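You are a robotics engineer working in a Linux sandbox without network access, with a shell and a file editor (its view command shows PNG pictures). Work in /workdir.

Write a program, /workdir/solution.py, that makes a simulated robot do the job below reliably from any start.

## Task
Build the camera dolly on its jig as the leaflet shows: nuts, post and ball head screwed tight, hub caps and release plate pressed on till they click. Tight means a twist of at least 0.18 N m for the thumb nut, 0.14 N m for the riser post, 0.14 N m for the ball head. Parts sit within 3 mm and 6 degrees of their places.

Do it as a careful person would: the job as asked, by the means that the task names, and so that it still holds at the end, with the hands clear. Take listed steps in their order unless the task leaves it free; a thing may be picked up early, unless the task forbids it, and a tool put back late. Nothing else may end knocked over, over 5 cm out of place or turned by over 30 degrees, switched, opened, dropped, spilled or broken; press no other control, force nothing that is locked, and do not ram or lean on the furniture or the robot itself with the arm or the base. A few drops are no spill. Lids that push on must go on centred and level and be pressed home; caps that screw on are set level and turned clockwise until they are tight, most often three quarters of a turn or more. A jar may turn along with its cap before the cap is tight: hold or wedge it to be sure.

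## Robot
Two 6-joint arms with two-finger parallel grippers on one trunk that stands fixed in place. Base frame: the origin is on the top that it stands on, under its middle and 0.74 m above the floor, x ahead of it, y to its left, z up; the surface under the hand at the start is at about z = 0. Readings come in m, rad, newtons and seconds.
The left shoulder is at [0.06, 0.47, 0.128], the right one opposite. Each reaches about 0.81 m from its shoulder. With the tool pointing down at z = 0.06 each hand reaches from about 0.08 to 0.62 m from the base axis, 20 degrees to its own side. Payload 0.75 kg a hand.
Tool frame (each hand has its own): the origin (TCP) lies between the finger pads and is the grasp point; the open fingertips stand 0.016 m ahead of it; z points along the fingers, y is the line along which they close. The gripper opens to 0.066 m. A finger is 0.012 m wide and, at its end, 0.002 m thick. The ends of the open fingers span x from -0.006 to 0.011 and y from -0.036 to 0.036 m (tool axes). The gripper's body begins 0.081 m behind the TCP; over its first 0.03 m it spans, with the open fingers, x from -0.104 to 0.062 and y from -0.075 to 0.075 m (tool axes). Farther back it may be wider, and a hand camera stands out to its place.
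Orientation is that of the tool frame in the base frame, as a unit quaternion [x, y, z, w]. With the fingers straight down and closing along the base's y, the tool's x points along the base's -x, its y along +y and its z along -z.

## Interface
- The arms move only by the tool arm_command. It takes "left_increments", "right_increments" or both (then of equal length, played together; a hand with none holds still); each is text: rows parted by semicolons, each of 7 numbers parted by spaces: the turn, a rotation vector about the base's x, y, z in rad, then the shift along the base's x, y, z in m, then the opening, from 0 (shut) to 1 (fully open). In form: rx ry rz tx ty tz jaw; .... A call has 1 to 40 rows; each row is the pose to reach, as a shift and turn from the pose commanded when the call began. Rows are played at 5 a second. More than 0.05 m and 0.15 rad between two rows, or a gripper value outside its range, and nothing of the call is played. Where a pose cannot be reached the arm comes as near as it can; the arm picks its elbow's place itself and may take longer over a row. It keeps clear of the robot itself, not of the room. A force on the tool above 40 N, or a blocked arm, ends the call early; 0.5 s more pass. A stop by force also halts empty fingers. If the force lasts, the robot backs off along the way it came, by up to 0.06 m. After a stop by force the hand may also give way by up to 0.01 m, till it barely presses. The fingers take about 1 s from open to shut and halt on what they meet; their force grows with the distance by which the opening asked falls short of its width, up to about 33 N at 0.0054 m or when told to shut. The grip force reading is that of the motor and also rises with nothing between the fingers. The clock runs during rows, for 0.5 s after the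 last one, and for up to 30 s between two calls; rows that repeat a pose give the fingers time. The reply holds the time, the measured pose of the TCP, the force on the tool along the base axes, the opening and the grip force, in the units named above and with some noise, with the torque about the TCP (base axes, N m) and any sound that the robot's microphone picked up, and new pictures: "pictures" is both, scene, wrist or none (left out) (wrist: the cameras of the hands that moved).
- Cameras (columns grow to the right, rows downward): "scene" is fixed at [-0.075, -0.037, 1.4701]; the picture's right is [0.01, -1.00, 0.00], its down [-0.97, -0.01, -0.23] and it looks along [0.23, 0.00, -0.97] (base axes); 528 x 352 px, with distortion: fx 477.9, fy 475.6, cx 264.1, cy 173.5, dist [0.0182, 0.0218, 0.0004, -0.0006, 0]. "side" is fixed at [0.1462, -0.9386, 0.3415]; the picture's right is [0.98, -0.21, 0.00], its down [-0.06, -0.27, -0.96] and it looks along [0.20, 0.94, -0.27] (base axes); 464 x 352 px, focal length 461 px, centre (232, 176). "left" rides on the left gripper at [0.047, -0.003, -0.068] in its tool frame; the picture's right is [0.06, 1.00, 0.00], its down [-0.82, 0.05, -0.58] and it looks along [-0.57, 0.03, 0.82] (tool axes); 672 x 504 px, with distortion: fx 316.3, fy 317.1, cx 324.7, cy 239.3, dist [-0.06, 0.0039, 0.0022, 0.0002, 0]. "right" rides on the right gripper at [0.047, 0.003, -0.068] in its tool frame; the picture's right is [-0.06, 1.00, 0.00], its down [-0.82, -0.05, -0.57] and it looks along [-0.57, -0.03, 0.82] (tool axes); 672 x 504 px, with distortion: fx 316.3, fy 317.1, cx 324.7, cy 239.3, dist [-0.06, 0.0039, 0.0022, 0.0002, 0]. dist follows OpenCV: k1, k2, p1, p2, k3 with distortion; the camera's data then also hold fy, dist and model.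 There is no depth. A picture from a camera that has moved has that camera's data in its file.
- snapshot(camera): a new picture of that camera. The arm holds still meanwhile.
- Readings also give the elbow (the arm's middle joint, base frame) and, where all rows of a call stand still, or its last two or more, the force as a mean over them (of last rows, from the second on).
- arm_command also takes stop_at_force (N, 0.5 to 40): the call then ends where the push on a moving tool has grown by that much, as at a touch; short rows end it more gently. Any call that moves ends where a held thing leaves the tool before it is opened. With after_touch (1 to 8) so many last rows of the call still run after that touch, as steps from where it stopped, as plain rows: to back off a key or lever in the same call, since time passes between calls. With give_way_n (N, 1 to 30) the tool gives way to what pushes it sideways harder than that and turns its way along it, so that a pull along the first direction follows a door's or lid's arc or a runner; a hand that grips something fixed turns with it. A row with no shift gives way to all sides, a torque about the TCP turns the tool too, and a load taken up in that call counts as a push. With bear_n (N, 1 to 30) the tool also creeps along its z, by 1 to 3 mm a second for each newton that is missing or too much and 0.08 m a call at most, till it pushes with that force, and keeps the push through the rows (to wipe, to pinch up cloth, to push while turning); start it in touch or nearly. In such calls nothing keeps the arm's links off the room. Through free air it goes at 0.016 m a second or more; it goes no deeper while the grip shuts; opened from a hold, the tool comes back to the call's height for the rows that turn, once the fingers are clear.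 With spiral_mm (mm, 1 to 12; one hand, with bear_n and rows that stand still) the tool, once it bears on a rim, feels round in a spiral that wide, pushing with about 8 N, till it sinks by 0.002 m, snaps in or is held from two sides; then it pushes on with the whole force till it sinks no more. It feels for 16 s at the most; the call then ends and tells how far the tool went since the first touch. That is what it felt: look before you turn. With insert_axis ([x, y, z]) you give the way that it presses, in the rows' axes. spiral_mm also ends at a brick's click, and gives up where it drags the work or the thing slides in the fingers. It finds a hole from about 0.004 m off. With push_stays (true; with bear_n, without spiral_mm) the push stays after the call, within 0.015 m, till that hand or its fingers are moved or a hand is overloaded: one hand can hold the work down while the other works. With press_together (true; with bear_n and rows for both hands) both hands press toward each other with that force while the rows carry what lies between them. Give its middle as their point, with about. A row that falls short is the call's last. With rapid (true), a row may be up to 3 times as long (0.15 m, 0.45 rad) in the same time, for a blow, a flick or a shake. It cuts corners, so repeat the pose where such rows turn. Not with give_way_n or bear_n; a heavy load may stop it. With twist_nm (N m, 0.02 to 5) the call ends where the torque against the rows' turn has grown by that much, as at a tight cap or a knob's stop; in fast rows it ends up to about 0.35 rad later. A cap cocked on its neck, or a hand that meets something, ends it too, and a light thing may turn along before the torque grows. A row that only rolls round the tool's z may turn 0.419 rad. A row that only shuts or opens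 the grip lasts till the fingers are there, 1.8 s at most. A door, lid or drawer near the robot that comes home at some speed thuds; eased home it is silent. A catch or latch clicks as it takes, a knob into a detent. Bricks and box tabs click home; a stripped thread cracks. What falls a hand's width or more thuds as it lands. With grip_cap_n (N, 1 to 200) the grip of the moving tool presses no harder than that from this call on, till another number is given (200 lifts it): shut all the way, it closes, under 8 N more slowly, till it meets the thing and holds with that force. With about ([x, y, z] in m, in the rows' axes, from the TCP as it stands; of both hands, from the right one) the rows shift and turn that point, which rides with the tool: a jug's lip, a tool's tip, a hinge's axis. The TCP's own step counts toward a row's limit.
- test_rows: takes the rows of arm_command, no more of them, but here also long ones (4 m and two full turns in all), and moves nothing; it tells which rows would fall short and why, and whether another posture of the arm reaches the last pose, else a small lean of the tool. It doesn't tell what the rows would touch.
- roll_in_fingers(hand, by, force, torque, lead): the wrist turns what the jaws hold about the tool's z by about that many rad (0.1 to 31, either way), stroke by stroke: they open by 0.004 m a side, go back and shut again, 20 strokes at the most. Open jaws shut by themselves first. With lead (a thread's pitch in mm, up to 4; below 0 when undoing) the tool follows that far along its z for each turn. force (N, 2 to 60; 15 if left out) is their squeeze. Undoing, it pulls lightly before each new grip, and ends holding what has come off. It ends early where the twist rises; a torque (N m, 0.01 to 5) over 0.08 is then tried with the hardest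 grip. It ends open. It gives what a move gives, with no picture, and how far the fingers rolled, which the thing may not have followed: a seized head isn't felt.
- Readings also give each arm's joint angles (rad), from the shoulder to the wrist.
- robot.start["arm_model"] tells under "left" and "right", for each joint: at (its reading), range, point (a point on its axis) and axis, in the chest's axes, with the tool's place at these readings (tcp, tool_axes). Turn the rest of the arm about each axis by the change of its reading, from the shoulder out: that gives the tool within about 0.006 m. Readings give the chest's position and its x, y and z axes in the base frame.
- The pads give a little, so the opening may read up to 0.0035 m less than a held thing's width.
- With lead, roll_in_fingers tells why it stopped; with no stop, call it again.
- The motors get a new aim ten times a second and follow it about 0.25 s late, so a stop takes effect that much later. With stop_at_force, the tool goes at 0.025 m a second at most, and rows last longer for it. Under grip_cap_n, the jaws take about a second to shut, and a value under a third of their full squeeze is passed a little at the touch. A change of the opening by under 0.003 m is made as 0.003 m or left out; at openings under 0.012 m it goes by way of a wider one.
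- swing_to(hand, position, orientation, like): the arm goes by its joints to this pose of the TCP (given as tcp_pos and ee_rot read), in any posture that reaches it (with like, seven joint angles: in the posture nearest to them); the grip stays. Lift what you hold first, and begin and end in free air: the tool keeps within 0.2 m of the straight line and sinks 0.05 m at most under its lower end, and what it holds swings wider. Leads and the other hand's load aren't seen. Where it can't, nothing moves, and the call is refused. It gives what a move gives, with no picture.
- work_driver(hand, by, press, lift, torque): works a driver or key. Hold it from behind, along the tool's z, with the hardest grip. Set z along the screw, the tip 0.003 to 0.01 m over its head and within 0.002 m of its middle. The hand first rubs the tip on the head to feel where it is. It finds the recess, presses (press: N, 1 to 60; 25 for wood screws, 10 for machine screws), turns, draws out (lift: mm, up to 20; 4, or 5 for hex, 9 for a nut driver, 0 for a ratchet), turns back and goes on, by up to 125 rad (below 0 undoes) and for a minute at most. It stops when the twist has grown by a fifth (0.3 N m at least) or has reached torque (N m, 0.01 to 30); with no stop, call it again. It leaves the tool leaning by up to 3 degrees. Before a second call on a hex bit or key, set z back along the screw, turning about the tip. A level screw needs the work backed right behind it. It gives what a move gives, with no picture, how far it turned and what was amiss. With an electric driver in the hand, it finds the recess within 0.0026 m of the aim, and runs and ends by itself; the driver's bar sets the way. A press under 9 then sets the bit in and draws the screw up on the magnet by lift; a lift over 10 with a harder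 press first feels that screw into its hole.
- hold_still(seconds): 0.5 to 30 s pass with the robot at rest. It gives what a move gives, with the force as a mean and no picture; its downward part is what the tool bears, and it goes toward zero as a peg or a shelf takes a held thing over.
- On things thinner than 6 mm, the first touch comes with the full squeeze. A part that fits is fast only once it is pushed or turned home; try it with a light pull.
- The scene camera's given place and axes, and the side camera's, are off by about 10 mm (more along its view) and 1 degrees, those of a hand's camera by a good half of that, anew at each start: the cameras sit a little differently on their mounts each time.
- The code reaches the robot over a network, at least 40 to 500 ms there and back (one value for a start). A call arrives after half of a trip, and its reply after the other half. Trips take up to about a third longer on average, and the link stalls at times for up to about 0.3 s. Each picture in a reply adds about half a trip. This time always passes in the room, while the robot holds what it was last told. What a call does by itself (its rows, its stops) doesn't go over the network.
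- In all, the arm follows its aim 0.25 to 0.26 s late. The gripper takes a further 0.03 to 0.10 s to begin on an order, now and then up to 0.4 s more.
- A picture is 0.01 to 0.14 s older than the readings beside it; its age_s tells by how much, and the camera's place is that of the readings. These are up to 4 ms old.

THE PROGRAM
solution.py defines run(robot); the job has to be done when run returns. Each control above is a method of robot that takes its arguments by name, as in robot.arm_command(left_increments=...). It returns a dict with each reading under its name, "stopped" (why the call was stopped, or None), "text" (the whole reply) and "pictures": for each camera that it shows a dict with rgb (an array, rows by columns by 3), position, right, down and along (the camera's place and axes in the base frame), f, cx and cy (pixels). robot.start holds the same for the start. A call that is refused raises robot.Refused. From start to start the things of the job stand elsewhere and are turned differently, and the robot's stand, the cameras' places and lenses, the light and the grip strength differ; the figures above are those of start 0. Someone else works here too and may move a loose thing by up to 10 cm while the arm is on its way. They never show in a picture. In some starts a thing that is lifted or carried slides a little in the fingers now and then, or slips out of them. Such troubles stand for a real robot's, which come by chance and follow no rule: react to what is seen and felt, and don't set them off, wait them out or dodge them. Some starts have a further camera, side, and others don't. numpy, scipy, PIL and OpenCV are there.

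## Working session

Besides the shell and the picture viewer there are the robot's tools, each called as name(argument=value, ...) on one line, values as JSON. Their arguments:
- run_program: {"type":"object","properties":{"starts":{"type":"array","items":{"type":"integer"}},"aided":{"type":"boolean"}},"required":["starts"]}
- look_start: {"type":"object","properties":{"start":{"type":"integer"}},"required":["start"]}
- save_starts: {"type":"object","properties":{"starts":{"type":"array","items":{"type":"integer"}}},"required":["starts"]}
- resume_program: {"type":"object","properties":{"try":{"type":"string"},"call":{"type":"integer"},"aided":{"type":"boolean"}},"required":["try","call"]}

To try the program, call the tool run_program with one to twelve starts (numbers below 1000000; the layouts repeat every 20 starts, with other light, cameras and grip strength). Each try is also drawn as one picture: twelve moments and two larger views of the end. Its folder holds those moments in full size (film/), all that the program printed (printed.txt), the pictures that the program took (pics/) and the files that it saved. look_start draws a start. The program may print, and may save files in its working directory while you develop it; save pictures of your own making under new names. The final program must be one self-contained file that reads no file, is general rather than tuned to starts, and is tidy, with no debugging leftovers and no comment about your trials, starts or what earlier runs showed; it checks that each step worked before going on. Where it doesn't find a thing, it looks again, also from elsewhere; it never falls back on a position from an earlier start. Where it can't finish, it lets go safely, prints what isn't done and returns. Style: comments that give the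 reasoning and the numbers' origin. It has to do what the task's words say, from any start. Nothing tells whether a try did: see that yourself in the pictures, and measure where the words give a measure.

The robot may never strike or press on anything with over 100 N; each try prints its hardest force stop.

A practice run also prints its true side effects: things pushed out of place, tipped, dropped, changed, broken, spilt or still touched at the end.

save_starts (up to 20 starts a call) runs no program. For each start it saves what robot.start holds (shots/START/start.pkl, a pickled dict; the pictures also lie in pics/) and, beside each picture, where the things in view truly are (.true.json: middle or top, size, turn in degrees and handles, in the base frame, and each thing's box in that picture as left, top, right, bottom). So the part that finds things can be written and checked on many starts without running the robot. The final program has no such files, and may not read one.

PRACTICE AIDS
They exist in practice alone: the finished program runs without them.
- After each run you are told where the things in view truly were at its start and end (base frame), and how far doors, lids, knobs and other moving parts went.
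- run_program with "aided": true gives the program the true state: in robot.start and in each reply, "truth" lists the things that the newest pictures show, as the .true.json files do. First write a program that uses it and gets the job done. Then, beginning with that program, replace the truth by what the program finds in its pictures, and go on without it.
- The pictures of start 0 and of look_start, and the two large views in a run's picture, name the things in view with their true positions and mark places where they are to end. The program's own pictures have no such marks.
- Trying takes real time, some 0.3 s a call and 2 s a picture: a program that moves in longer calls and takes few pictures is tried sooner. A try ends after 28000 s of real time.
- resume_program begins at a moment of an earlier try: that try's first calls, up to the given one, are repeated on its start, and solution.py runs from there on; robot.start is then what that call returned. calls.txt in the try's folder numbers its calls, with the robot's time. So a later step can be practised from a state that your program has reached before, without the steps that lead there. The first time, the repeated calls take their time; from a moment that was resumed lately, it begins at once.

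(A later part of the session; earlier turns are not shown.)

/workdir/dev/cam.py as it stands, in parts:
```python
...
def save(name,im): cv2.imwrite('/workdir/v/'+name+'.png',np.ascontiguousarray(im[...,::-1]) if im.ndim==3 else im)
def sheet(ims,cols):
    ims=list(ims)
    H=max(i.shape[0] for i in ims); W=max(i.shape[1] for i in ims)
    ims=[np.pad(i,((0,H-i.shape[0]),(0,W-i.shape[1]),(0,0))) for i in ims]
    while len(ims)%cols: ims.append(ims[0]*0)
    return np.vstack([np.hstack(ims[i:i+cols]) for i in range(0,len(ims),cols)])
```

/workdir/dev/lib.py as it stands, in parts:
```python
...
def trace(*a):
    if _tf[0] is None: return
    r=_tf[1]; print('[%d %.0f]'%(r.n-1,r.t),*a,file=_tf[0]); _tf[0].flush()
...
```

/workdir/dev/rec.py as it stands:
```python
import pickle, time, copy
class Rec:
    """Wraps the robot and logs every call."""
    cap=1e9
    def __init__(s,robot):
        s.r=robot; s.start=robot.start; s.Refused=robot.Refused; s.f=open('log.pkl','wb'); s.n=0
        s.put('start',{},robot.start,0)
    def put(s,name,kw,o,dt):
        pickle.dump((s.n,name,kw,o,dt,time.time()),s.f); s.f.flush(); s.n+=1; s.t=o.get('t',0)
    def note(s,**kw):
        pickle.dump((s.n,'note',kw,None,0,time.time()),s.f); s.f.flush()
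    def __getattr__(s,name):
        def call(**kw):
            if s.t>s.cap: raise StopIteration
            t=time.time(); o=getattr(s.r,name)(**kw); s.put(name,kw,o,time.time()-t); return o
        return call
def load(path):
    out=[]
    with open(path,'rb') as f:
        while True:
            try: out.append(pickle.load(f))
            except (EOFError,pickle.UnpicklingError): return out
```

```bash
cd /workdir; cat src/i_build.py; cat dev/lib.py; cat solution.py
```

```text
# ---------------------------------------------------------------------------------------------
# Handling
# ---------------------------------------------------------------------------------------------

FULL_GRIP, LIGHT_GRIP = 200, 12     # N; a light grip slips on a round part before it overtightens
ROLL_END = 2.95                     # the wrist rolls 3.05 rad each way
QUICK_ROLL = 0.41                   # the most that a row may roll
ROLL_STIFFNESS = 13                 # N m for each rad that the wrist lags its aim
HARDEST_PUSH = 38                   # N, just short of the robot's own stop
LEADS = {NUTS: 1 * MM, POSTS: 1.5 * MM, HEADS: 1.5 * MM}


class Builder(Planner):
    @property
    def clicked(self):
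        return any(arm.clicked for arm in self.arms)

    def lose(self, part):
        self.parts.remove(part)
        self.last_seen[part.kind] = part.middle
        raise Trouble(f'a {part.kind.name} is not where it was')

    def holds(self, arm):
        """The pads give by up to 3.5 mm."""
        return -4.5 * MM < arm.width - arm.grasp.width < 2 * MM

    def look_in_hand(self, view):
        """A part between the pads may shift along them and pitch, but hardly otherwise."""
        arm, part, R = view.arm, view.arm.held, view.tool[:3, :3]
        part.T = view.tool @ arm.grip
        L = np.block([[R, -skew(part.T[:3, 3] - carry(view.tool, PAD)) @ R], [0 * R, R]])
        L = L * np.r_[np.array([2, 0.5, 2]) * MM, np.array([1, 3, 1.5]) * DEG]
        if not (self.holds(arm) and self.track(part, [view], L @ L.T, 6 * L @ L.T)):
            raise Trouble(f'the {part.kind.name} in the fingers cannot be made out')
        arm.grip = inv(view.tool) @ part.T
        trace('   grip', gap(arm.grip @ arm.grasp.T, np.eye(4)) * 1e3)

    def look_at_seat(self, views, seat):
        self.track_deck(views)
        if seat.bearer is not self.deck:
            cov = spread(0.7, 0.3, 0.3, 1.5)
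            self.track(seat.bearer, views, cov, 4 * cov)

    def grab(self, part, way):
        """Looks at a part from close by and, unless it lies otherwise than the way was planned
        for, closes the fingers on it."""
        arm, grasp = way.arm, way.grasp
        self.park(self.other(arm))
        arm.jaw = min(grasp.width + 2 * way.slack, OPEN)
        self.travel(arm, self.backed(arm, way.tool), picture=True)
        if not self.track_lying(part, self.picture(arm)):
            self.lose(part)
        tool = arm.leaned(part.T @ way.turn @ grasp.T, 4 * DEG)
        change = gap(tool, way.tool)
        if norm(change[:3]) > 8 * MM or norm(change[3:]) > 10 * DEG:
            return False
        self.failures[arm, grasp] += 1
        arm.slide((self.backed(arm, tool, 18 * MM), 10 * MM), (tool, 5 * MM))
        arm.settle(tool, 1.6 * MM, 1.8 * MM)
        arm.set_jaw(0, grip_cap_n=FULL_GRIP)
        trace('  grabbed w %.1f of %.1f' % (arm.width * 1e3, grasp.width * 1e3), gap(arm.tool(), tool) * 1e3, arm.force)
        # The fingers centre the part between them; otherwise it stays where it was seen.
        off = (tool[:3, 3] - arm.tool()[:3, 3]) @ tool[:3, :3] * [1, 0, 1]
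        arm.held, arm.grasp, arm.grip = part, grasp, shifted(inv(tool) @ part.T @ way.turn, off)
        if not self.holds(arm):
            raise Trouble(f'the fingers closed to {arm.width / MM:.0f} mm on a {part.kind.name}')
        self.failures[arm, grasp] -= 1
        return True

    def lift(self, arm):
        """Lifts a part straight up or, if something hangs over it, first out from under that."""
        part, things, tool = arm.held, self.obstacles(arm, arm.held), arm.tool()
        movers = [(part.shape, part.T), *fingers(tool, arm.width)]

        def ease(shift):
            stages = [shift * k / 4 for k in (1, 2, 3, 4)]
            stages += [shift + EZ * up for up in np.arange(6, 60, 6) * MM]
            return np.mean([min(3 * MM, 3 * room) for room in (
                self.room([(shape, shifted(T, by)) for shape, T in movers], things, 2 * MM)
                for by in stages)]) - norm(shift[:2]) / 300

        shifts = [EZ * 28 * MM]
        if ease(shifts[0]) < 2.8 * MM:
            shifts += [spin @ np.array([aside, 0, up]) * MM for spin in SPINS[::2]
                       for aside, up in ((12, 20), (25, 12), (45, 10))]
        arm.slide((arm.leaned(shifted(tool, max(shifts, key=ease))), 7 * MM))

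    def back_off(self, arm):
        """Draws the empty fingers back and returns a view of where they were."""
        arm.slide((self.backed(arm, arm.tool(), 12 * MM, 0), 6 * MM),
                  (self.backed(arm, arm.tool()), 12 * MM), picture=True)
        return self.picture(arm)

    def let_go(self, arm):
        slack, _ = self.elbow_room(arm, arm.grasp, arm.tool(),
                                   self.obstacles(arm, arm.held, other_arm=False))
        arm.held, width = None, max(arm.width, arm.grasp.width)
        arm.set_jaw(width + 2 * max(slack, 3 * MM), grip_cap_n=FULL_GRIP)
        return self.back_off(arm)

    def set_down(self, arm, place):
        part, grasp = arm.held, arm.grasp
        way = self.way_at(arm, grasp, part, place, setting_down=True)
        if way is None:
            raise Trouble(f'the {part.kind.name} cannot be set down there')
        self.travel(arm, arm.leaned(shifted(way.tool, EZ * HOVER)), picture=True)
        view = self.picture(arm)
        self.look_in_hand(view)
        around = place[:3, 3] * [1, 1, 0] + EZ * MAT_Z + np.concatenate(
            [rod((d, 0)) for d in (20, 40, 60)])
        around = around[(ground(around, -3 * MM) > 0)
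                        & in_sight(view, around, [(part.shape, part.T)])]
        x, y = view.project(around).astype(int).T
        if (~greenish(cv2.medianBlur(view.rgb, 15))[y, x]).sum() > 8:
            self.taken.append(place[:3, 3] * [1, 1, 0])
            raise Trouble('something lies where a part was to be set down')
        place = place @ way.turn
        tipped = place if grasp.tip is None else rested(part.shape, place @ grasp.tip)
        tool = arm.leaned(tipped @ inv(arm.grip), 4 * DEG)
        arm.slide((arm.leaned(shifted(tool, EZ * 10 * MM)), 10 * MM),
                  (shifted(tool, -EZ * 1.5 * MM), 3 * MM))
        trace('  down', gap(arm.tool(), tool) * 1e3, arm.force)
        view = self.let_go(arm)
        part.T = place
        if not self.track_lying(part, view):
            self.lose(part)

    def fetch(self, seat, arms):
        """Gets a part for a seat into a hand that can put it on. Returns that arm."""
        kind, part = seat.kind, None
        for _ in range(8):
            known = sum(p.kind is kind for p in self.parts)
            if known < COUNTS[kind] and (kind in self.last_seen or not self.loose(kind)):
                self.search(kind, self.last_seen.pop(kind, None))
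            begun = [p for p in self.loose(kind) if seat.bears(p) or p is part]
            part, way, place = self.plan(seat, begun or self.loose(kind), arms)
            if self.grab(part, way):
                if place is not None or not seat.bears(part):
                    self.lift(way.arm)
                if place is None:
                    return way.arm
                self.set_down(way.arm, place)
        raise Trouble(f'no {kind.name} could be got ready')

    # -- putting on ---------------------------------------------------------------------------

    def stir(self, arm, seat, tool, radius):
        """Circles and twists the part about where the tool's pose given would have it."""
        R, lead, legs = seat.T[:3, :3], carry(tool, arm.grip[:3, 3]), []
        for k in range(1, 17):
            a, size = k * np.pi / 4, min(k / 3, 1, (16 - k) / 4)
            twist = rot(R[:, 2] * 3 * DEG * size * np.sin(1.5 * a))
            round_about = R @ [np.cos(a), np.sin(a), 0] * radius * size
            legs.append((pose(twist, lead - twist @ lead + round_about) @ tool, 12 * MM))
        arm.slide(*legs)

    def slide_on(self, arm, seat, turn):
        """Slides the part in hand on: first just past the entry, so that it bears only lightly
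        if it misses, and then all the way. Returns if it went as far as it should."""
        part, deepest = arm.held, seat.stop - 3 * MM

        def tool_at(out):
            return self.tool_for(arm, seat, turn, out, 2.5 * DEG)

        def out():
            return seat.offset(part.T)[1]

        for depth in sorted({max(seat.entry - 4.5 * MM, deepest), deepest}, reverse=True):
            enough = max(depth + 2.5 * MM, seat.stop + 1.5 * MM)
            if out() > enough:
                lead_in = [(tool_at(seat.entry + 4 * MM), 5 * MM)] * (not seat.bears(part))
                arm.slide(*lead_in, (tool_at(depth), 3 * MM))
                trace('  pushed', carry(inv(seat.T), part.T[:3, 3]) * 1e3, np.array(seat.offset(part.T)) * 1e3, arm.force)
            for radius in (1.4 * MM, 2.6 * MM):
                if out() > enough:      # it is caught on an edge
                    self.stir(arm, seat, tool_at(max(out() - 4.5 * MM, deepest)), radius)
                    trace('  stirred', carry(inv(seat.T), part.T[:3, 3]) * 1e3, np.array(seat.offset(part.T)) * 1e3, arm.force)
            if out() > enough:
                return False
        return True

    def tool_for(self, arm, seat, turn, out, lean):
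        """The tool's pose that has the part in hand so far out from its seat."""
        tool = seat.out(out) @ turn @ inv(arm.grip)
        return arm.leaned(tool, lean, carry(inv(tool), seat.out(out)[:3, 3]))

    def insert(self, arm, seat):
        """Lines the part in hand up with its seat, as both are seen, and slides it on."""
        part = arm.held
        if seat.bears(part):
            turn = inv(seat.T) @ part.T
            upright = turn_onto(turn[:3, 2], EZ * np.sign(turn[2, 2])) @ turn[:3, :3]
            turn = pose(upright) if part.kind.torque else min(
                part.kind.turns, key=lambda t: norm(gap(t, turn)[3:]))
            if self.slide_on(arm, seat, turn):
                return
        way = self.way_on(arm, arm.grasp, part, seat)
        if way is None:
            raise Trouble(f'the {part.kind.name} cannot be brought to its place')
        for _ in range(3):
            off, out, _ = seat.offset(part.T)
            if off < 6 * MM and out < seat.entry + 5 * MM:
                away = seat.T[:3, 2] * (seat.entry + 8 * MM - out)
                arm.slide((arm.leaned(shifted(arm.tool(), away), 2 * DEG), 5 * MM))
            self.travel(arm, self.tool_for(arm, seat, way.turn, seat.entry + 14 * MM, 12 * DEG),
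                        picture=True)
            view = self.picture(arm)
            self.look_in_hand(view)
            self.look_at_seat([view], seat)
            if self.slide_on(arm, seat, way.turn):
                return
        raise Trouble(f'the {part.kind.name} does not go on')

    def regrip(self, arm, seat, out, force):
        """Opens the fingers, rolls them back as far as the part's shape lets, and shuts them
        about the stud's axis again. Returns the friction that the wrist read meanwhile."""
        part, arm.held = arm.held, None
        square, axis = not part.kind.round, seat.T[:3, 2]
        part.T = pose(turn_onto(part.T[:3, 2], axis) @ part.T[:3, :3], seat.out(out)[:3, 3])
        back = arm.roll(arm.q) + ROLL_END
        back = back // (np.pi / 2) * np.pi / 2 if square else back
        R = rot(axis * back) @ turn_onto(arm.tool()[:3, 2], -axis) @ arm.tool()[:3, :3]
        # The fingers hold it a little nearer to its foot while it is still high on the thread,
        # which leaves them room for error both ways.
        tool = pose(R, seat.out(out / 2 + arm.grasp.T[2, 3])[:3, 3])
        tool, tolerance = arm.leaned(tool, 4.5 * DEG), 2.2 * MM + out / 3
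        arm.set_jaw(OPEN if square else arm.grasp.width + 12 * MM)
        if square:      # its corners would catch the fingers
            arm.slide((self.backed(arm, arm.tool(), 18 * MM), 9 * MM))
        arm.expect(arm.roll_to(arm.roll(arm.q) - back, QUICK_ROLL))
        friction, miss = -arm.twist, gap(tool, arm.tool())
        if square or norm(miss[3:]) > 1.5 * DEG:
            arm.slide((tool, 6 * MM))
        for _ in range(3):
            arm.settle(tool, 1.8 * MM, tolerance)
            trace('   regrip friction %.2f' % friction, gap(arm.tool(), tool) * 1e3, arm.force, 'bend %.2f' % (arm.q[2] - arm.crook))
            arm.set_jaw(0, grip_cap_n=force)
            trace('   w %.1f' % (arm.width * 1e3), gap(arm.tool(), tool)[:3] * 1e3, arm.force, '%.2f' % arm.twist)
            if (abs(arm.width - arm.grasp.width) < 4.5 * MM
                    and abs(gap(tool, arm.tool())[:3] @ axis) < tolerance + 1 * MM):
                arm.held, arm.grip = part, inv(arm.tool()) @ part.T
                return friction
            arm.set_jaw(OPEN if square else arm.grasp.width + 12 * MM)
        self.back_off(arm)
        raise Trouble(f'the {part.kind.name} cannot be gripped on its stud')

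    def tighten(self, arm, torque, friction):
        """Turns on by small steps to half as much again as the torque asked, which allows for
        the reading's errors, or until the fingers slip. Returns if the part is tight."""
        best, since, end = 0, 0, min(arm.roll(arm.q) + 0.5, ROLL_END)
        while best < 1.45 * torque and since < 6 and arm.roll(arm.aim) < end:
            step = np.clip((1.65 * torque + friction - arm.twist) / ROLL_STIFFNESS, 0.012, 0.03)
            arm.expect(arm.roll_to(arm.roll(arm.aim) + step, 0.03))
            trace('   tighten %.3f lag %.3f twist %.2f' % (arm.roll(arm.q), arm.roll(arm.aim - arm.q), arm.twist))
            growing = arm.twist - friction > best + 0.01 or best < 0.6 * torque
            best, since = max(best, arm.twist - friction), 0 if growing else since + 1
        return best > 1.2 * torque

    def screw(self, arm, seat):
        """Turns the part down in strokes until it is snug, and then tightens it."""
        kind, out, frictions = seat.kind, seat.offset(arm.held.T)[1], []
        arm.expect(arm.play([arm.aim], grip_cap_n=LIGHT_GRIP))
        for _ in range(13):
            start = arm.roll(arm.q)
            stop = arm.roll_to(ROLL_END, QUICK_ROLL if kind.round else 0.12,
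                               twist_nm=0.12 if kind.round else 0.08)
            out = max(out - LEADS[kind] * (arm.roll(arm.q) - start) / 2 / np.pi, 0)
            snug = bool(stop) and 'torque' in stop
            trace('  stroke %.2f to %.2f twist %.2f out %.1f' % (start, arm.roll(arm.q), arm.twist, out * 1e3), snug, arm.force, 'w %.1f' % (arm.width * 1e3))
            frictions.append(self.regrip(arm, seat, out, FULL_GRIP if snug else LIGHT_GRIP))
            if snug:
                if self.tighten(arm, kind.torque, np.clip(np.median(frictions), 0, 0.08)):
                    return
                arm.expect(arm.play([arm.aim], grip_cap_n=LIGHT_GRIP))
        raise Trouble(f'the {kind.name} does not get tight')

    def press(self, arm, onward, brace=None):
        """Pushes harder and harder until there is a click."""
        for _ in range(25):
            if self.clicked or arm.push(onward) > HARDEST_PUSH - 2:
                break
            if brace and arm.push(onward) > brace.push(-onward) + 8:
                brace.bear(-onward, 2 * MM)
                trace('   brace', brace.tool()[:3, 3] * 1e3, brace.force)
            stop = arm.bear(onward, min(2.5, (HARDEST_PUSH - arm.push(onward)) / 4) * MM)
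            trace('   press', arm.tool()[:3, 3] * 1e3, arm.force, self.clicked, 'w %.1f' % (arm.width * 1e3))
            if stop:
                break
        arm.play([arm.aim_for(arm.q, 0)] * 2)

    def press_cap(self, arm, seat):
        """The push that a cap takes can slide the mat, so the other hand pushes back, with a
        fingertip each side of the far wheel's hub."""
        brace, inward = self.other(arm), seat.T[:3, 2]
        face = seat.T[:3, 3] - inward * 2 * abs(seat.on_bearer[0, 3])
        R = axes(unit(inward - 1.2 * EZ), np.cross(inward, EZ))
        R = R if R[2, 0] > 0 else R @ rot(EZ * np.pi)
        tool = pose(R, face - R @ np.array([9, 0, 16]) * MM)
        brace.jaw = 26 * MM
        self.travel(brace, shifted(tool, -inward * 25 * MM))
        try:
            brace.slide((shifted(tool, inward * 2 * MM), 5 * MM))
            trace('  braced', gap(brace.tool(), tool) * 1e3, brace.force)
            self.press(arm, -inward, brace)
        finally:
            brace.slide((shifted(tool, -inward * 25 * MM), 8 * MM))

    def press_plate(self, arm, part):
        """Gripping fingers would land on the clamp's stops, so the plate is pressed from above,
        with a fingertip each side of its screw. Returns a view of it afterwards."""
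        top = carry(part.T, EZ * 9 * MM)
        R = turn_onto(arm.tool()[:3, 2], -EZ) @ arm.tool()[:3, :3]
        tool = pose(R, top - R @ np.array([3, 0, 16]) * MM)
        arm.jaw = 18 * MM
        arm.slide((shifted(tool, EZ * 14 * MM), 6 * MM), (shifted(tool, -EZ * 3 * MM), 4 * MM))
        trace('  on plate', gap(arm.tool(), tool) * 1e3, arm.force, self.clicked)
        self.press(arm, -EZ)
        return self.back_off(arm)

    def inspect(self, part, seat, view, good):
        """Checks a part's pose on its seat. One view tells depth poorly, so two more are taken
        before the part is given up."""
        views, cov = [view], spread(1.5, 1.5, 1.5, 3)
        for again in (False, True):
            if again:
                views += self.look_round(part.middle, 0.15)
            self.look_at_seat(views, seat)
            found = self.track(part, views, cov, 4 * cov)
            trace('inspect', part.kind.name, np.array(seat.offset(part.T)) * [1e3, 1e3, 1 / DEG], self.clicked)
            if found and good(part):
                return
        if not found:
            self.lose(part)
        raise Trouble(f'the {part.kind.name} is not home')

    def mount(self, seat, arms):
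        """Puts a part on a seat, makes it fast and checks it. Returns the part."""
        kind = seat.kind
        for arm in self.arms:
            arm.clicked = False
        for _ in range(6):
            try:
                self.empty_hands(seat)
                arm = self.fetch(seat, arms)
                part = arm.held
                self.insert(arm, seat)
                if kind.torque:
                    self.screw(arm, seat)
                elif kind is CAPS and not self.clicked:
                    self.press_cap(arm, seat)
                view = self.let_go(arm)
                if kind is PLATES and not self.clicked:
                    self.inspect(part, seat, view, seat.rests)
                    view = self.press_plate(arm, part)
                self.inspect(part, seat, view, seat.is_home)
                if kind in (CAPS, PLATES) and not self.clicked:
                    raise Trouble(f'the {kind.name} did not click')
                part.mounted = True
                return part
            except Trouble as trouble:
                print(f'{kind.name}: {trouble}')
                trace('TROUBLE', trouble)
        self.empty_hands(seat)
        raise Trouble(f'a {kind.name} could not be put on')

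    def empty_hands(self, seat):
        """Lets go of a part where it is borne already, and otherwise sets it down on the mat."""
        for arm in self.arms:
            part = arm.held
            if part is None:
                continue
            arm.set_jaw(0, grip_cap_n=FULL_GRIP)
            if arm.width < 3 * MM:
                arm.held = None
                self.parts.remove(part)
                self.last_seen[part.kind] = part.middle
            elif seat.bears(part) or abs(rested(part.shape, part.T)[2, 3] - part.T[2, 3]) < 4 * MM:
                self.let_go(arm)
            else:
                ways = [(self.way_at(arm, arm.grasp, part, T, setting_down=True), T)
                        for T in self.places(part, part.kind.rests)]
                ways = [(way.cost, k, T) for k, (way, T) in enumerate(ways) if way]
                if not ways:
                    raise Trouble(f'there is nowhere to set the {part.kind.name} down')
                self.set_down(arm, min(ways)[2])

    def build(self):
        """The leaflet's steps. The far seats come first, as fewer parts can be got to them."""
        deck, ends, across = self.deck, (STUD_X, -STUD_X), rot(EZ * 90 * DEG)
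        axles = [self.mount(Seat(AXLES, deck, pose(across, [x, 0, CHANNEL_Z]), 27.5), self.arms)
                 for x in ends]
        for x in ends:
            self.mount(Seat(NUTS, deck, pose(p=[x, 0, CHANNEL_Z + 16 * MM]), 11.5, 7), self.arms)
        for kind, x, entry, stop in ((WHEELS, 35, 32.3, 0), (CAPS, 57.3, 10, 3)):
            for axle, arm in itertools.product(axles, self.arms):
                outward = EX * np.sign(axle.T[1, 0]) * arm.side
                T = pose(axes(outward, EY), (outward * x + EZ * 8) * MM)
                self.mount(Seat(kind, axle, T, entry, stop), [arm])
        post = self.mount(Seat(POSTS, deck, pose(p=EZ * DECK_Z), 8.5, 6), self.arms)
        head = self.mount(Seat(HEADS, post, pose(p=EZ * 36 * MM), 8, 6), self.arms)
        self.mount(Seat(PLATES, head, pose(p=EZ * 52.5 * MM), 4, 1.5), self.arms)
import glob
exec(compile(''.join(open(f).read() for f in sorted(glob.glob('/workdir/src/[a-y]_*.py'))),'/workdir/dev/_all.py','exec'))
open('/workdir/dev/_all.py','w').write(''.join(open(f).read() for f in sorted(glob.glob('/workdir/src/[a-y]_*.py'))))
import pickle, time
from rec import Rec, load
from cam import save, sheet
np.set_printoptions(precision=2,suppress=True,linewidth=200,floatmode='fixed')
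class Fake:
    def __init__(s,start): s.start=start
def replay(path, final=True):
    """views of a log, located with the calibration"""
    log=load(path); st=log[0][3]
    arms={h:Arm(Fake(st),h) for h in ('left','right')}; views=[]
    for n,name,kw,o,dt,tm in log:
        if name=='note':
            if views: views[-1].notes.update(kw)
            continue
        if o is None or 'left_tcp_pos' not in o: continue
        for h,a in arms.items():
            a.take(o)
        for h,a in arms.items():
            if h in (o.get('pictures') or {}):
                v=a.locate(o['pictures'][h],True); v.n=n; v.notes={}; v.q=a.q; v.truth=o.get('truth'); v.qs={k:b.q for k,b in arms.items()}; v.widths={k:b.width for k,b in arms.items()}; views.append(v)
    if final:
        for v in views:
            exp=v.arm.camera_model(v.q)[0]; v.miss=gap(v.T,exp)
            v.T=exp; L=v.grid_points()
            if L is not None and v.on_grid: v.fit_grid(*L[:2],np.diag(MODEL_ERROR**2))
            v.tool=v.T@inv(v.arm.camera)
    return arms,views
def overlay(v,items,p=None,half=0.05,px=500,gamma=0.6,label=''):
    if p is None: im=v.rgb.copy(); k=1; M=np.eye(3)[:2]
    else:
        p=np.array(p,float); c=v.project(p); d=norm(p-v.T[:3,3]); r=half/d*v.f; k=px/2/r
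        M=np.array([[k,0,px/2-c[0]*k],[0,k,px/2-c[1]*k]])
        im=cv2.warpAffine(v.rgb,M,(px,px),flags=cv2.INTER_CUBIC)
    im=(255*(im/255.)**gamma).astype(np.uint8)
    for sh,T in items:
        P=carry(T,sh.points[sh.contour(carry(inv(T),v.T[:3,3]))[0]]); P=P[in_sight(v,P)]
        for u in v.project(P)*k+M[:,2]:
            if np.abs(u).max()<5000: cv2.circle(im,(int(u[0]*16),int(u[1]*16)),12,(0,255,255),-1,cv2.LINE_AA,4)
    cv2.putText(im,str(label),(5,22),0,0.6,(255,255,0),2); return im
def keep(name,im): cv2.imwrite(name+'.png',np.ascontiguousarray(im[...,::-1]))

_tf=[None,None]
def trace(*a):
    if _tf[0] is None: return
    r=_tf[1]; print('[%d %.0f]'%(r.n-1,r.t),*a,file=_tf[0]); _tf[0].flush()
def begin(robot):
    r=Rec(robot); _tf[:]=open('trace.txt','w'),r; return r

def picture_of(view,shape,T,label):
    if _tf[0] is None: return
    _tf.append(0); p=carry(T,shape.middle); im=overlay(view,[(shape,T)],p,max(0.028,shape.radius*1.15),300,label='%d %s'%(_tf[1].n-1,label))
    cv2.imwrite('o%03d.jpg'%(len(_tf)-2),np.ascontiguousarray(im[...,::-1]))

def note(arm):
    if _tf[0] is None: return
    _tf[1].note(arm=arm.name,aim=arm.aim.copy(),q=arm.q.copy())
    ex=[l for l in arm.reply['text'].split('\n') if l.startswith('heard')]
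    if ex: trace('   ',ex)
def checkpoint(s,name):
    """saves the program's state so that a resumed try can go on from here"""
    r=s.arms[0].robot
    for a in s.arms: a.robot=None
    with open(name+'.ck','wb') as f: _Pk(f).dump((r.n,s))
    for a in s.arms: a.robot=r
    trace('== checkpoint',name,'call',r.n-1)
def _consts():
    c={}
    for k in [*COUNTS,DECKS]:
        c[k.name]=k; c[k.name+'/shape']=k.shape
        for i,g in enumerate(k.grasps): c['%s/%d'%(k.name,i)]=g
    return c
class _Pk(pickle.Pickler):
    ids=None
    def persistent_id(s,o):
        if s.ids is None: s.ids={id(v):k for k,v in _consts().items()}
        return s.ids.get(id(o))
class _Un(pickle.Unpickler):
    def persistent_load(s,k): return _consts().get(k)
def restore(path,robot=None):
    n,s=_Un(open(path,'rb')).load()
    if robot is not None:
        robot.n=n
        for a in s.arms: a.robot=robot
    return s
class Dev(Builder):
    upto=99; only=None; count=0
    def mount(s,seat,arms):
        s.count+=1
        if s.only is not None and s.count-1 not in s.only: return Part(seat.kind,seat.T)
        for p in s.parts:
            if p.mounted and p.kind is seat.kind and seat.offset(p.T)[0]<0.006 and abs(seat.offset(p.T)[1])<0.006: return p
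        k=sum(p.mounted for p in s.parts)
        if k>=s.upto: raise StopIteration
        checkpoint(s,'c%02d'%k)
        return Builder.mount(s,seat,arms)
def main(robot,ck=None,upto=99,only=None,cap=1e9):
    import traceback
    robot=begin(robot); robot.cap=cap
    try:
        if ck: s=restore(ck,robot)
        else: s=Dev(robot); s.survey()
        s.upto=upto; s.only=only; s.count=0; s.build()
        for a in s.arms: s.park(a)
    except StopIteration: pass
    except Exception as e:
        trace(traceback.format_exc()); print('END',repr(e)[:200])
    print('mounted',sum(p.mounted for p in s.parts),'t %.0f calls %d cpu %.0f'%(robot.t,robot.n,time.process_time()))
def views_of(run):
    """all views of a run, located as the program did (with the scene object)"""
    log=load(glob.glob('/workdir/runs/'+run+'*/log.pkl')[0]); s=Dev(Fake(log[0][3])); V={}
    for n,name,kw,o,dt,tm in log:
        if o is None: continue
        for a in s.arms: a.take(o)
        for a in s.arms:
            if a.fresh is not None: v=s.picture(a); v.n=n; V[n if n else a.name]=v
    return s,V
import sys,os
sys.path.insert(0,'/workdir/dev')
from lib import *
def run(robot):
    n=int(os.getcwd().split('start')[-1])
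    only={18:{0,2,4,5,8,9},0:{0,2,4,5,8,9},3:{0,2,4,5,8,9},14:{0,1,3,6,7,10,11},10:{1,3,6,7,10,11},2:{1,3,6,7,10,11}}.get(n,{12,13,14})
    main(robot,only=only,cap=500)
```

```bash
cd /workdir; cp -r src src_016; cat dev/rec.py dev/tr.sh dev/os.sh; ls runs | tail -14; for r in 1 22 7 11 15 17; do echo "== $r"; grep -E "on plate|press|heard" runs/016_start$r/trace.txt | tail -8 | cut -c1-150; done; echo; grep -h "view.*False" runs/016_start*/trace.txt | awk '$5>300' | wc -l;  grep -h "view.*True" runs/016_start*/trace.txt | wc -l; grep "view.*False" runs/016_start*/trace.txt | cut -c1-140 | head -40
```

```text
import pickle, time, copy
class Rec:
    """Wraps the robot and logs every call."""
    cap=1e9
    def __init__(s,robot):
        s.r=robot; s.start=robot.start; s.Refused=robot.Refused; s.f=open('log.pkl','wb'); s.n=0
        s.put('start',{},robot.start,0)
    def put(s,name,kw,o,dt):
        pickle.dump((s.n,name,kw,o,dt,time.time()),s.f); s.f.flush(); s.n+=1; s.t=o.get('t',0)
    def note(s,**kw):
        pickle.dump((s.n,'note',kw,None,0,time.time()),s.f); s.f.flush()
    def __getattr__(s,name):
        def call(**kw):
            if s.t>s.cap: raise StopIteration
            t=time.time(); o=getattr(s.r,name)(**kw); s.put(name,kw,o,time.time()-t); return o
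        return call
def load(path):
    out=[]
    with open(path,'rb') as f:
        while True:
            try: out.append(pickle.load(f))
            except (EOFError,pickle.UnpicklingError): return out
#!/bin/bash
# tr.sh RUN from-call to-call : compact trace
grep -v "   view\|settle\|twin\|checkpoint" /workdir/runs/$1/trace.txt | awk -v a=$2 -v b=$3 '{n=substr($1,2)+0} n>=a && n<=b' | sed 's/  */ /g; s/\[ /[/g; s/stopped in row//; s/; the commanded pose is now the measured one//; s/\(\.[0-9]\)0\b/\1/g' | cut -c1-${4:-150}
#!/bin/bash
# sheet of the overlays of a run
cd /workdir/dev && python - "$@" <<'PY'
import sys,glob,cv2
from cam import save,sheet
fs=sorted(glob.glob('/workdir/runs/%s*/o*.*g'%sys.argv[1])); a=int(sys.argv[2]) if len(sys.argv)>2 else 0; b=int(sys.argv[3]) if len(sys.argv)>3 else 99
print(len(fs)); save('a',sheet([cv2.imread(f)[...,::-1] for f in fs[a:b]],min(5,len(fs[a:b]))))
PY
015_start18
015_start6
016_start0
016_start1
016_start10
016_start11
016_start14
016_start15
016_start17
016_start18
016_start2
016_start22
016_start3
016_start7
== 1
== 22
[170 492]    press [ -2.08   3.38 161.52] [ 5.10  6.20 14.60] False w 17.8
[171 494]    press [ -2.17   3.09 161.33] [ 3.80  7.20 16.30] False w 17.8
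[172 495]    press [ -2.27   3.08 161.32] [ 5.20  7.50 17.10] False w 17.8
[173 496]    press [ -2.21   3.23 161.38] [ 4.40  5.00 18.40] False w 18.0
[174 497]    press [ -2.39   3.06 161.38] [ 3.40  5.10 19.30] False w 18.0
[175 499]    press [ -2.47   2.82 161.21] [ 3.40  5.00 20.20] False w 17.8
[176 500]    press [ -2.47   2.84 161.24] [ 3.30  3.70 20.90] False w 17.8
[177 501]    press [ -2.36   2.97 161.21] [ 1.80  3.10 24.40] False w 18.0
== 7
== 11
== 15
[158 476]    press [  0.14  -3.59 161.36] [ 3.50 -5.30 17.00] False w 17.7
[159 478]    press [  0.09  -3.52 161.25] [ 3.10 -4.00 17.20] False w 17.7
[160 479]    press [ -0.00  -3.42 161.21] [ 2.10 -3.40 18.70] False w 17.7
[161 480]    press [ -0.07  -3.47 161.28] [ 2.40 -3.90 19.90] False w 17.7
[162 481]    press [ -0.10  -3.43 161.28] [ 1.00 -3.10 20.30] False w 17.7
[163 482]    press [ -0.30  -3.32 161.34] [ 1.50 -4.00 22.30] False w 18.0
[164 484]     ['heard: snap']
[164 484]    press [ -0.18  -3.04 161.02] [ 2.20 -2.30 23.80] True w 17.7
== 17

23
476
runs/016_start0/trace.txt:[102 298]    view left 2816 False [-3.49  7.30 -0.00 -0.22 -0.32  3.80]
runs/016_start0/trace.txt:[109 316]    view left 2790 False [-3.72  7.54 -0.06  0.32  1.15  4.93]
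runs/016_start0/trace.txt:[110 317]    view left 2865 False [-3.80  7.51 -0.18  0.70  0.21  3.61]
runs/016_start0/trace.txt:[115 326]    view left 2821 False [-3.85  7.31 -0.29  0.35  0.73  3.62]
runs/016_start0/trace.txt:[116 329]    view left 2702 False [-3.78  7.39 -0.25  0.63  0.70  4.10]
runs/016_start0/trace.txt:[117 332]    view left 1802 False [-3.77  7.03  0.15  0.90  1.13  6.37]
runs/016_start0/trace.txt:[119 344]    view right 2126 False [-3.21  7.78 -0.01 -0.36 -0.34  4.52]
runs/016_start0/trace.txt:[120 346]    view right 2195 False [-3.22  7.62 -0.04 -0.30 -0.72  3.59]
runs/016_start0/trace.txt:[124 359]    view right 2027 False [0.00 0.00 0.00 0.00 0.00 0.00]
runs/016_start0/trace.txt:[129 372]    view right 2971 False [0.00 0.00 0.00 0.00 0.00 0.00]
runs/016_start0/trace.txt:[134 385]    view right 2007 False [0.00 0.00 0.00 0.00 0.00 0.00]
runs/016_start0/trace.txt:[139 404]    view right 2372 False [-2.27  6.80 -0.09  0.42 -0.53  5.69]
runs/016_start0/trace.txt:[142 410]    view right 2130 False [-2.40  7.18 -0.12  0.06  0.77  5.87]
runs/016_start0/trace.txt:[143 412]    view right 2139 False [-2.34  6.98 -0.17  0.87  1.09  3.62]
runs/016_start0/trace.txt:[147 422]    view right 2957 False [-3.47  8.59  0.13  0.12 -0.04  5.47]
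runs/016_start0/trace.txt:[153 438]    view right 2739 False [-3.57  8.38  0.13 -0.42 -0.31  5.71]
runs/016_start0/trace.txt:[154 442]    view right 2669 False [-3.71  8.42 -0.15 -0.10  0.56  4.53]
runs/016_start0/trace.txt:[155 445]    view right 1680 False [-4.00  7.77  0.17 -0.42  0.06  5.18]
runs/016_start0/trace.txt:[157 456]    view left 2668 False [-4.04  6.65  0.06 -0.51  1.30  3.67]
runs/016_start0/trace.txt:[161 465]    view left 2139 False [-3.64  7.31 -0.10  0.28  0.43  4.35]
runs/016_start0/trace.txt:[176 489]    view left 2242 False [-3.84  7.36 -0.12  0.34  1.30  5.53]
runs/016_start0/trace.txt:[178 496]    view right 2372 False [-2.98  7.67 -0.15 -0.26  1.44  5.72]
runs/016_start10/trace.txt:[5 14]    view left 2143 False [12.47 13.41  0.17 11.78 29.19 -1.66]
```

```bash
cd /workdir; grep -E "track riser" runs/016_start{1,22,7,11,15,17}/trace.txt | sed 's/runs.016_//; s/  */ /g' | cut -c1-130 | head -50; dev/tr.sh 016_start15 140 157
```

```text
start1/trace.txt:[18 106] track riser post 0.01 0.01 [ 1.92 -0.07 -0.82 19.85 -35.68 42.65] tilt 90.0
start1/trace.txt:[21 122] track riser post 0.57 0.57 [-0.25 0.66 -0.04 34.43 13.95 -9.63] tilt 89.9
start1/trace.txt:[25 134] track riser post 0.71 0.71 [ 1.15 0.31 0.04 13.23 -21.25 -0.70] tilt 1.5
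start1/trace.txt:[28 140] track riser post 0.39 0.39 [ -0.95 0.92 0.48 20.51 -17.76 -56.17] tilt 1.6
start1/trace.txt:[31 157] track riser post 0.69 0.69 [ -1.04 -0.56 -0.13 -19.82 32.86 -16.18] tilt 0.1
start1/trace.txt:[35 168] track riser post 0.76 0.76 [ 0.40 -0.21 0.72 -12.47 -23.15 0.90] tilt 1.7
start1/trace.txt:[64 224] track riser post 0.78 0.78 [-0.31 0.06 -0.49 33.56 20.16 9.91] tilt 2.5
start1/trace.txt:[82 287] track riser post 0.62 0.62 [ 0.30 -0.00 0.01 -0.10 0.01 0.68] tilt 2.4
start22/trace.txt:[17 103] track riser post 0.56 0.56 [ 0.27 0.29 0.05 11.92 20.81 -6.71] tilt 90.2
start22/trace.txt:[25 126] track riser post 0.80 0.80 [ -0.33 -0.49 -0.51 -12.50 -1.09 3.52] tilt 1.1
start22/trace.txt:[28 132] track riser post 0.68 0.68 [-0.45 0.28 -0.03 0.44 0.18 38.32] tilt 0.0
start22/trace.txt:[31 147] track riser post 0.00 0.00 [ 1.96 1.15 0.32 -7.99 -33.50 -10.27] tilt 2.0
start22/trace.txt:[35 164] track riser post 0.57 0.57 [ 0.44 -0.05 -0.57 -25.16 -5.46 7.63] tilt 89.5
start22/trace.txt:[40 177] track riser post 0.65 0.65 [ 0.19 -0.28 0.04 -19.10 2.93 -5.48] tilt 1.4
start22/trace.txt:[43 183] track riser post 0.43 0.43 [ -0.34 0.16 0.01 -2.27 0.76 -56.20] tilt 0.1
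start22/trace.txt:[45 191] track riser post 0.60 0.60 [ -0.13 -0.43 0.01 1.11 -1.80 -69.18] tilt 0.1
start22/trace.txt:[49 203] track riser post 0.65 0.65 [-1.41 0.07 -0.83 9.76 24.69 -0.75] tilt 1.8
start22/trace.txt:[78 258] track riser post 0.70 0.70 [-0.45 -0.25 -0.14 -6.21 17.02 14.01] tilt 1.1
start22/trace.txt:[91 306] track riser post 0.42 0.53 [-1.41 0.47 -0.65 22.34 2.10 0.44] tilt 1.4
start22/trace.txt:[150 446] track riser post 0.00 0.54 [ -2.00 -0.23 0.66 16.59 -4.69 -15.26] tilt 2.0
start22/trace.txt:[152 454] track riser post 0.36 0.50 [ 2.04 2.15 1.28 5.60 6.11 -68.19] tilt 2.5
start7/trace.txt:[18 105] track riser post 0.53 0.53 [-0.08 1.10 -0.04 17.99 20.68 -5.21] tilt 91.0
start7/trace.txt:[24 126] track riser post 0.74 0.74 [ 0.33 0.13 0.16 6.97 -33.67 0.93] tilt 2.0
start7/trace.txt:[27 132] track riser post 0.63 0.63 [-0.10 -0.39 -0.07 -0.25 1.58 -2.58] tilt 0.1
start7/trace.txt:[28 138] track riser post 0.70 0.70 [ 0.15 0.22 0.04 1.44 -2.27 -62.87] tilt 0.1
start7/trace.txt:[32 149] track riser post 0.73 0.73 [-0.19 -0.13 0.06 -0.75 1.79 -2.29] tilt 0.1
start7/trace.txt:[60 203] track riser post 0.74 0.74 [ 0.15 0.39 0.34 17.06 6.34 -18.20] tilt 0.9
start11/trace.txt:[18 103] track riser post 0.69 0.69 [-0.08 0.82 0.04 8.23 20.62 4.55] tilt 90.3
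start11/trace.txt:[23 124] track riser post 0.78 0.78 [ 0.49 -0.18 -0.24 5.23 -8.13 -4.03] tilt 0.6
start11/trace.txt:[26 130] track riser post 0.67 0.67 [-0.37 1.94 -0.07 0.48 2.05 38.02] tilt 0.1
start11/trace.txt:[27 136] track riser post 0.72 0.72 [ 0.21 0.11 0.01 0.77 -2.47 -33.34] tilt 0.1
start11/trace.txt:[31 148] track riser post 0.79 0.79 [ -0.25 0.15 -0.54 -12.88 -4.29 -0.40] tilt 0.9
start11/trace.txt:[57 200] track riser post 0.81 0.81 [ -0.93 0.85 0.68 30.04 27.89 -11.05] tilt 2.3
start15/trace.txt:[17 100] track riser post 0.56 0.56 [ -0.04 0.42 0.01 8.48 -16.48 3.10] tilt 90.2
start15/trace.txt:[22 119] track riser post 0.80 0.80 [ 0.81 0.14 -1.47 16.62 -50.32 -1.52] tilt 3.1
start15/trace.txt:[25 125] track riser post 0.68 0.68 [-1.57 -1.38 -0.03 -0.26 0.97 15.00] tilt 0.1
start15/trace.txt:[26 131] track riser post 0.67 0.67 [ 0.07 0.22 0.01 1.07 -0.71 1.67] tilt 0.0
start15/trace.txt:[30 142] track riser post 0.81 0.81 [ -0.15 -0.12 -0.51 -18.11 4.43 -5.48] tilt 1.3
start15/trace.txt:[65 197] track riser post 0.80 0.80 [ 0.48 -0.36 1.42 8.04 1.64 20.17] tilt 0.4
start15/trace.txt:[93 323] track riser post 0.61 0.61 [-0.12 0.62 0.02 1.82 -0.95 -0.90] tilt 0.5
start15/trace.txt:[129 410] track riser post 0.57 0.57 [ 0.14 0.44 0.02 -0.09 0.01 0.38] tilt 0.5
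start17/trace.txt:[17 99] track riser post 0.60 0.60 [ 0.06 -0.04 -0.04 -13.64 -8.73 -2.74] tilt 90.0
start17/trace.txt:[21 112] track riser post 0.49 0.49 [-0.46 0.19 -0.37 -9.67 1.49 4.03] tilt 0.6
start17/trace.txt:[24 118] track riser post 0.49 0.49 [ -0.50 1.01 0.55 -4.55 -16.89 -63.36] tilt 1.0
start17/trace.txt:[26 132] track riser post 0.61 0.61 [ 1.30 -0.88 -0.54 3.76 15.91 50.29] tilt 0.1
start17/trace.txt:[31 144] track riser post 0.68 0.68 [-0.27 -0.28 -0.17 -2.89 -7.26 -9.42] tilt 0.4
start17/trace.txt:[58 196] track riser post 0.70 0.70 [-0.69 -0.31 0.01 -1.71 21.24 5.69] tilt 1.1
start17/trace.txt:[73 257] track riser post 0.50 0.50 [ 0.52 0.20 -0.02 -0.26 0.94 0.34] tilt 1.1
start17/trace.txt:[136 386] track riser post 0.00 0.27 [ 0.01 0.93 0.74 13.94 -0.28 19.03] tilt 1.3
start17/trace.txt:[138 393] track riser post 0.44 0.58 [ -2.10 2.37 0.05 -13.13 18.01 -22.97] tilt 2.3
[140 441] deck 0.71 485 [0.21 -0.31 -0.01 -0.1 0.08 -11.24]
[140 441] track ball head 0.65 0.65 [-0.2 0.29 0.18 3.04 -0.66 0.51] tilt 0.2
[140 441] track release plate 0.78 0.78 [-0.46 -0.25 -0.62 -45.6 26.96 -0.58] tilt 1.5
[140 441] inspect release plate [0.21 2.11 1.49] False
[140 441] TROUBLE a straight move is out of reach
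[140 441] plan release plate 0 -0.8 left pick 2.2 slack 5.0 tilt 2 [0.57 0.24 143.49] None
[143 455] track release plate 0.81 0.81 [-0.01 -0.34 -0.23 -11.39 6.56 -2.23] tilt 2.3
[146 459] grabbed w 38.7 of 40.0 [-0.25 -0.12 0.37 -0.81 1.77 -1.39] [-1.3 2.3 -0.8]
[148 463] deck 0.62 462 [0.23 0.8 0.0 -0.31 -0.21 -8.39]
[148 463] track ball head 0.7 0.7 [-0.06 -0.61 0.3 -0.58 2.16 11.94] tilt 0.2
[148 463] track release plate 0.8 0.8 [-0.17 -0.29 -0.16 -1.37 -0.82 1.9] tilt 2.3
[148 463] inspect release plate [1.2 1.4 2.21] False
[149 466] on plate [0.48 -0.58 0.81 -8.76 -7.87 4.75] [5.0 -9.6 5.2] False
[150 467] press [1.0 -3.89 161.73] [5.4 -10.4 5.6] False w 17.7
[151 468] press [0.93 -3.94 161.69] [6.0 -8.1 7.3] False w 18.0
[152 470] press [0.81 -3.8 161.7] [5.4 -8.0 8.5] False w 17.7
[153 471] press [0.74 -3.84 161.74] [4.3 -7.1 10.7] False w 17.7
[154 472] press [0.58 -3.82 161.77] [4.2 -7.5 11.5] False w 17.7
[155 473] press [0.56 -3.69 161.71] [4.7 -7.2 11.1] False w 17.7
[156 474] press [0.01 -3.14 161.61] [4.7 -8.1 14.2] False w 17.7
[157 475] press [0.02 -3.36 161.55] [3.7 -7.3 14.9] False w 17.7
```

```bash
cd /workdir/dev; cat > p6.py <<'E'
from lib import *
ims=[]
for run,n,p in (('016_start1',28,None),('016_start22',43,None),('016_start17',24,None),('016_start17',21,None)):
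    import re
    fs=sorted(glob.glob('/workdir/runs/%s/o*.jpg'%run))
    lines=[l for l in open('/workdir/runs/%s/trace.txt'%run) if '  track ' in l or ('  deck ' in l and 'first' not in l)]
    k=[i for i,l in enumerate(lines) if l.startswith('[%d '%n) and 'riser' in l][0]
    ims.append(cv2.resize(cv2.imread(fs[k])[...,::-1],None,fx=1.3,fy=1.3))
save('a',sheet(ims,4))
E
python p6.py; ls /workdir/v 2>/dev/null | head -3; grep -n "def save" -A4 cam.py
```

```text
016_start1.pk
016_start11.pk
016_start15.pk
27:def save(name,im): cv2.imwrite('/workdir/v/'+name+'.png',np.ascontiguousarray(im[...,::-1]) if im.ndim==3 else im)
28-def sheet(ims,cols):
29-    ims=list(ims)
30-    H=max(i.shape[0] for i in ims); W=max(i.shape[1] for i in ims)
31-    ims=[np.pad(i,((0,H-i.shape[0]),(0,W-i.shape[1]),(0,0))) for i in ims]
```

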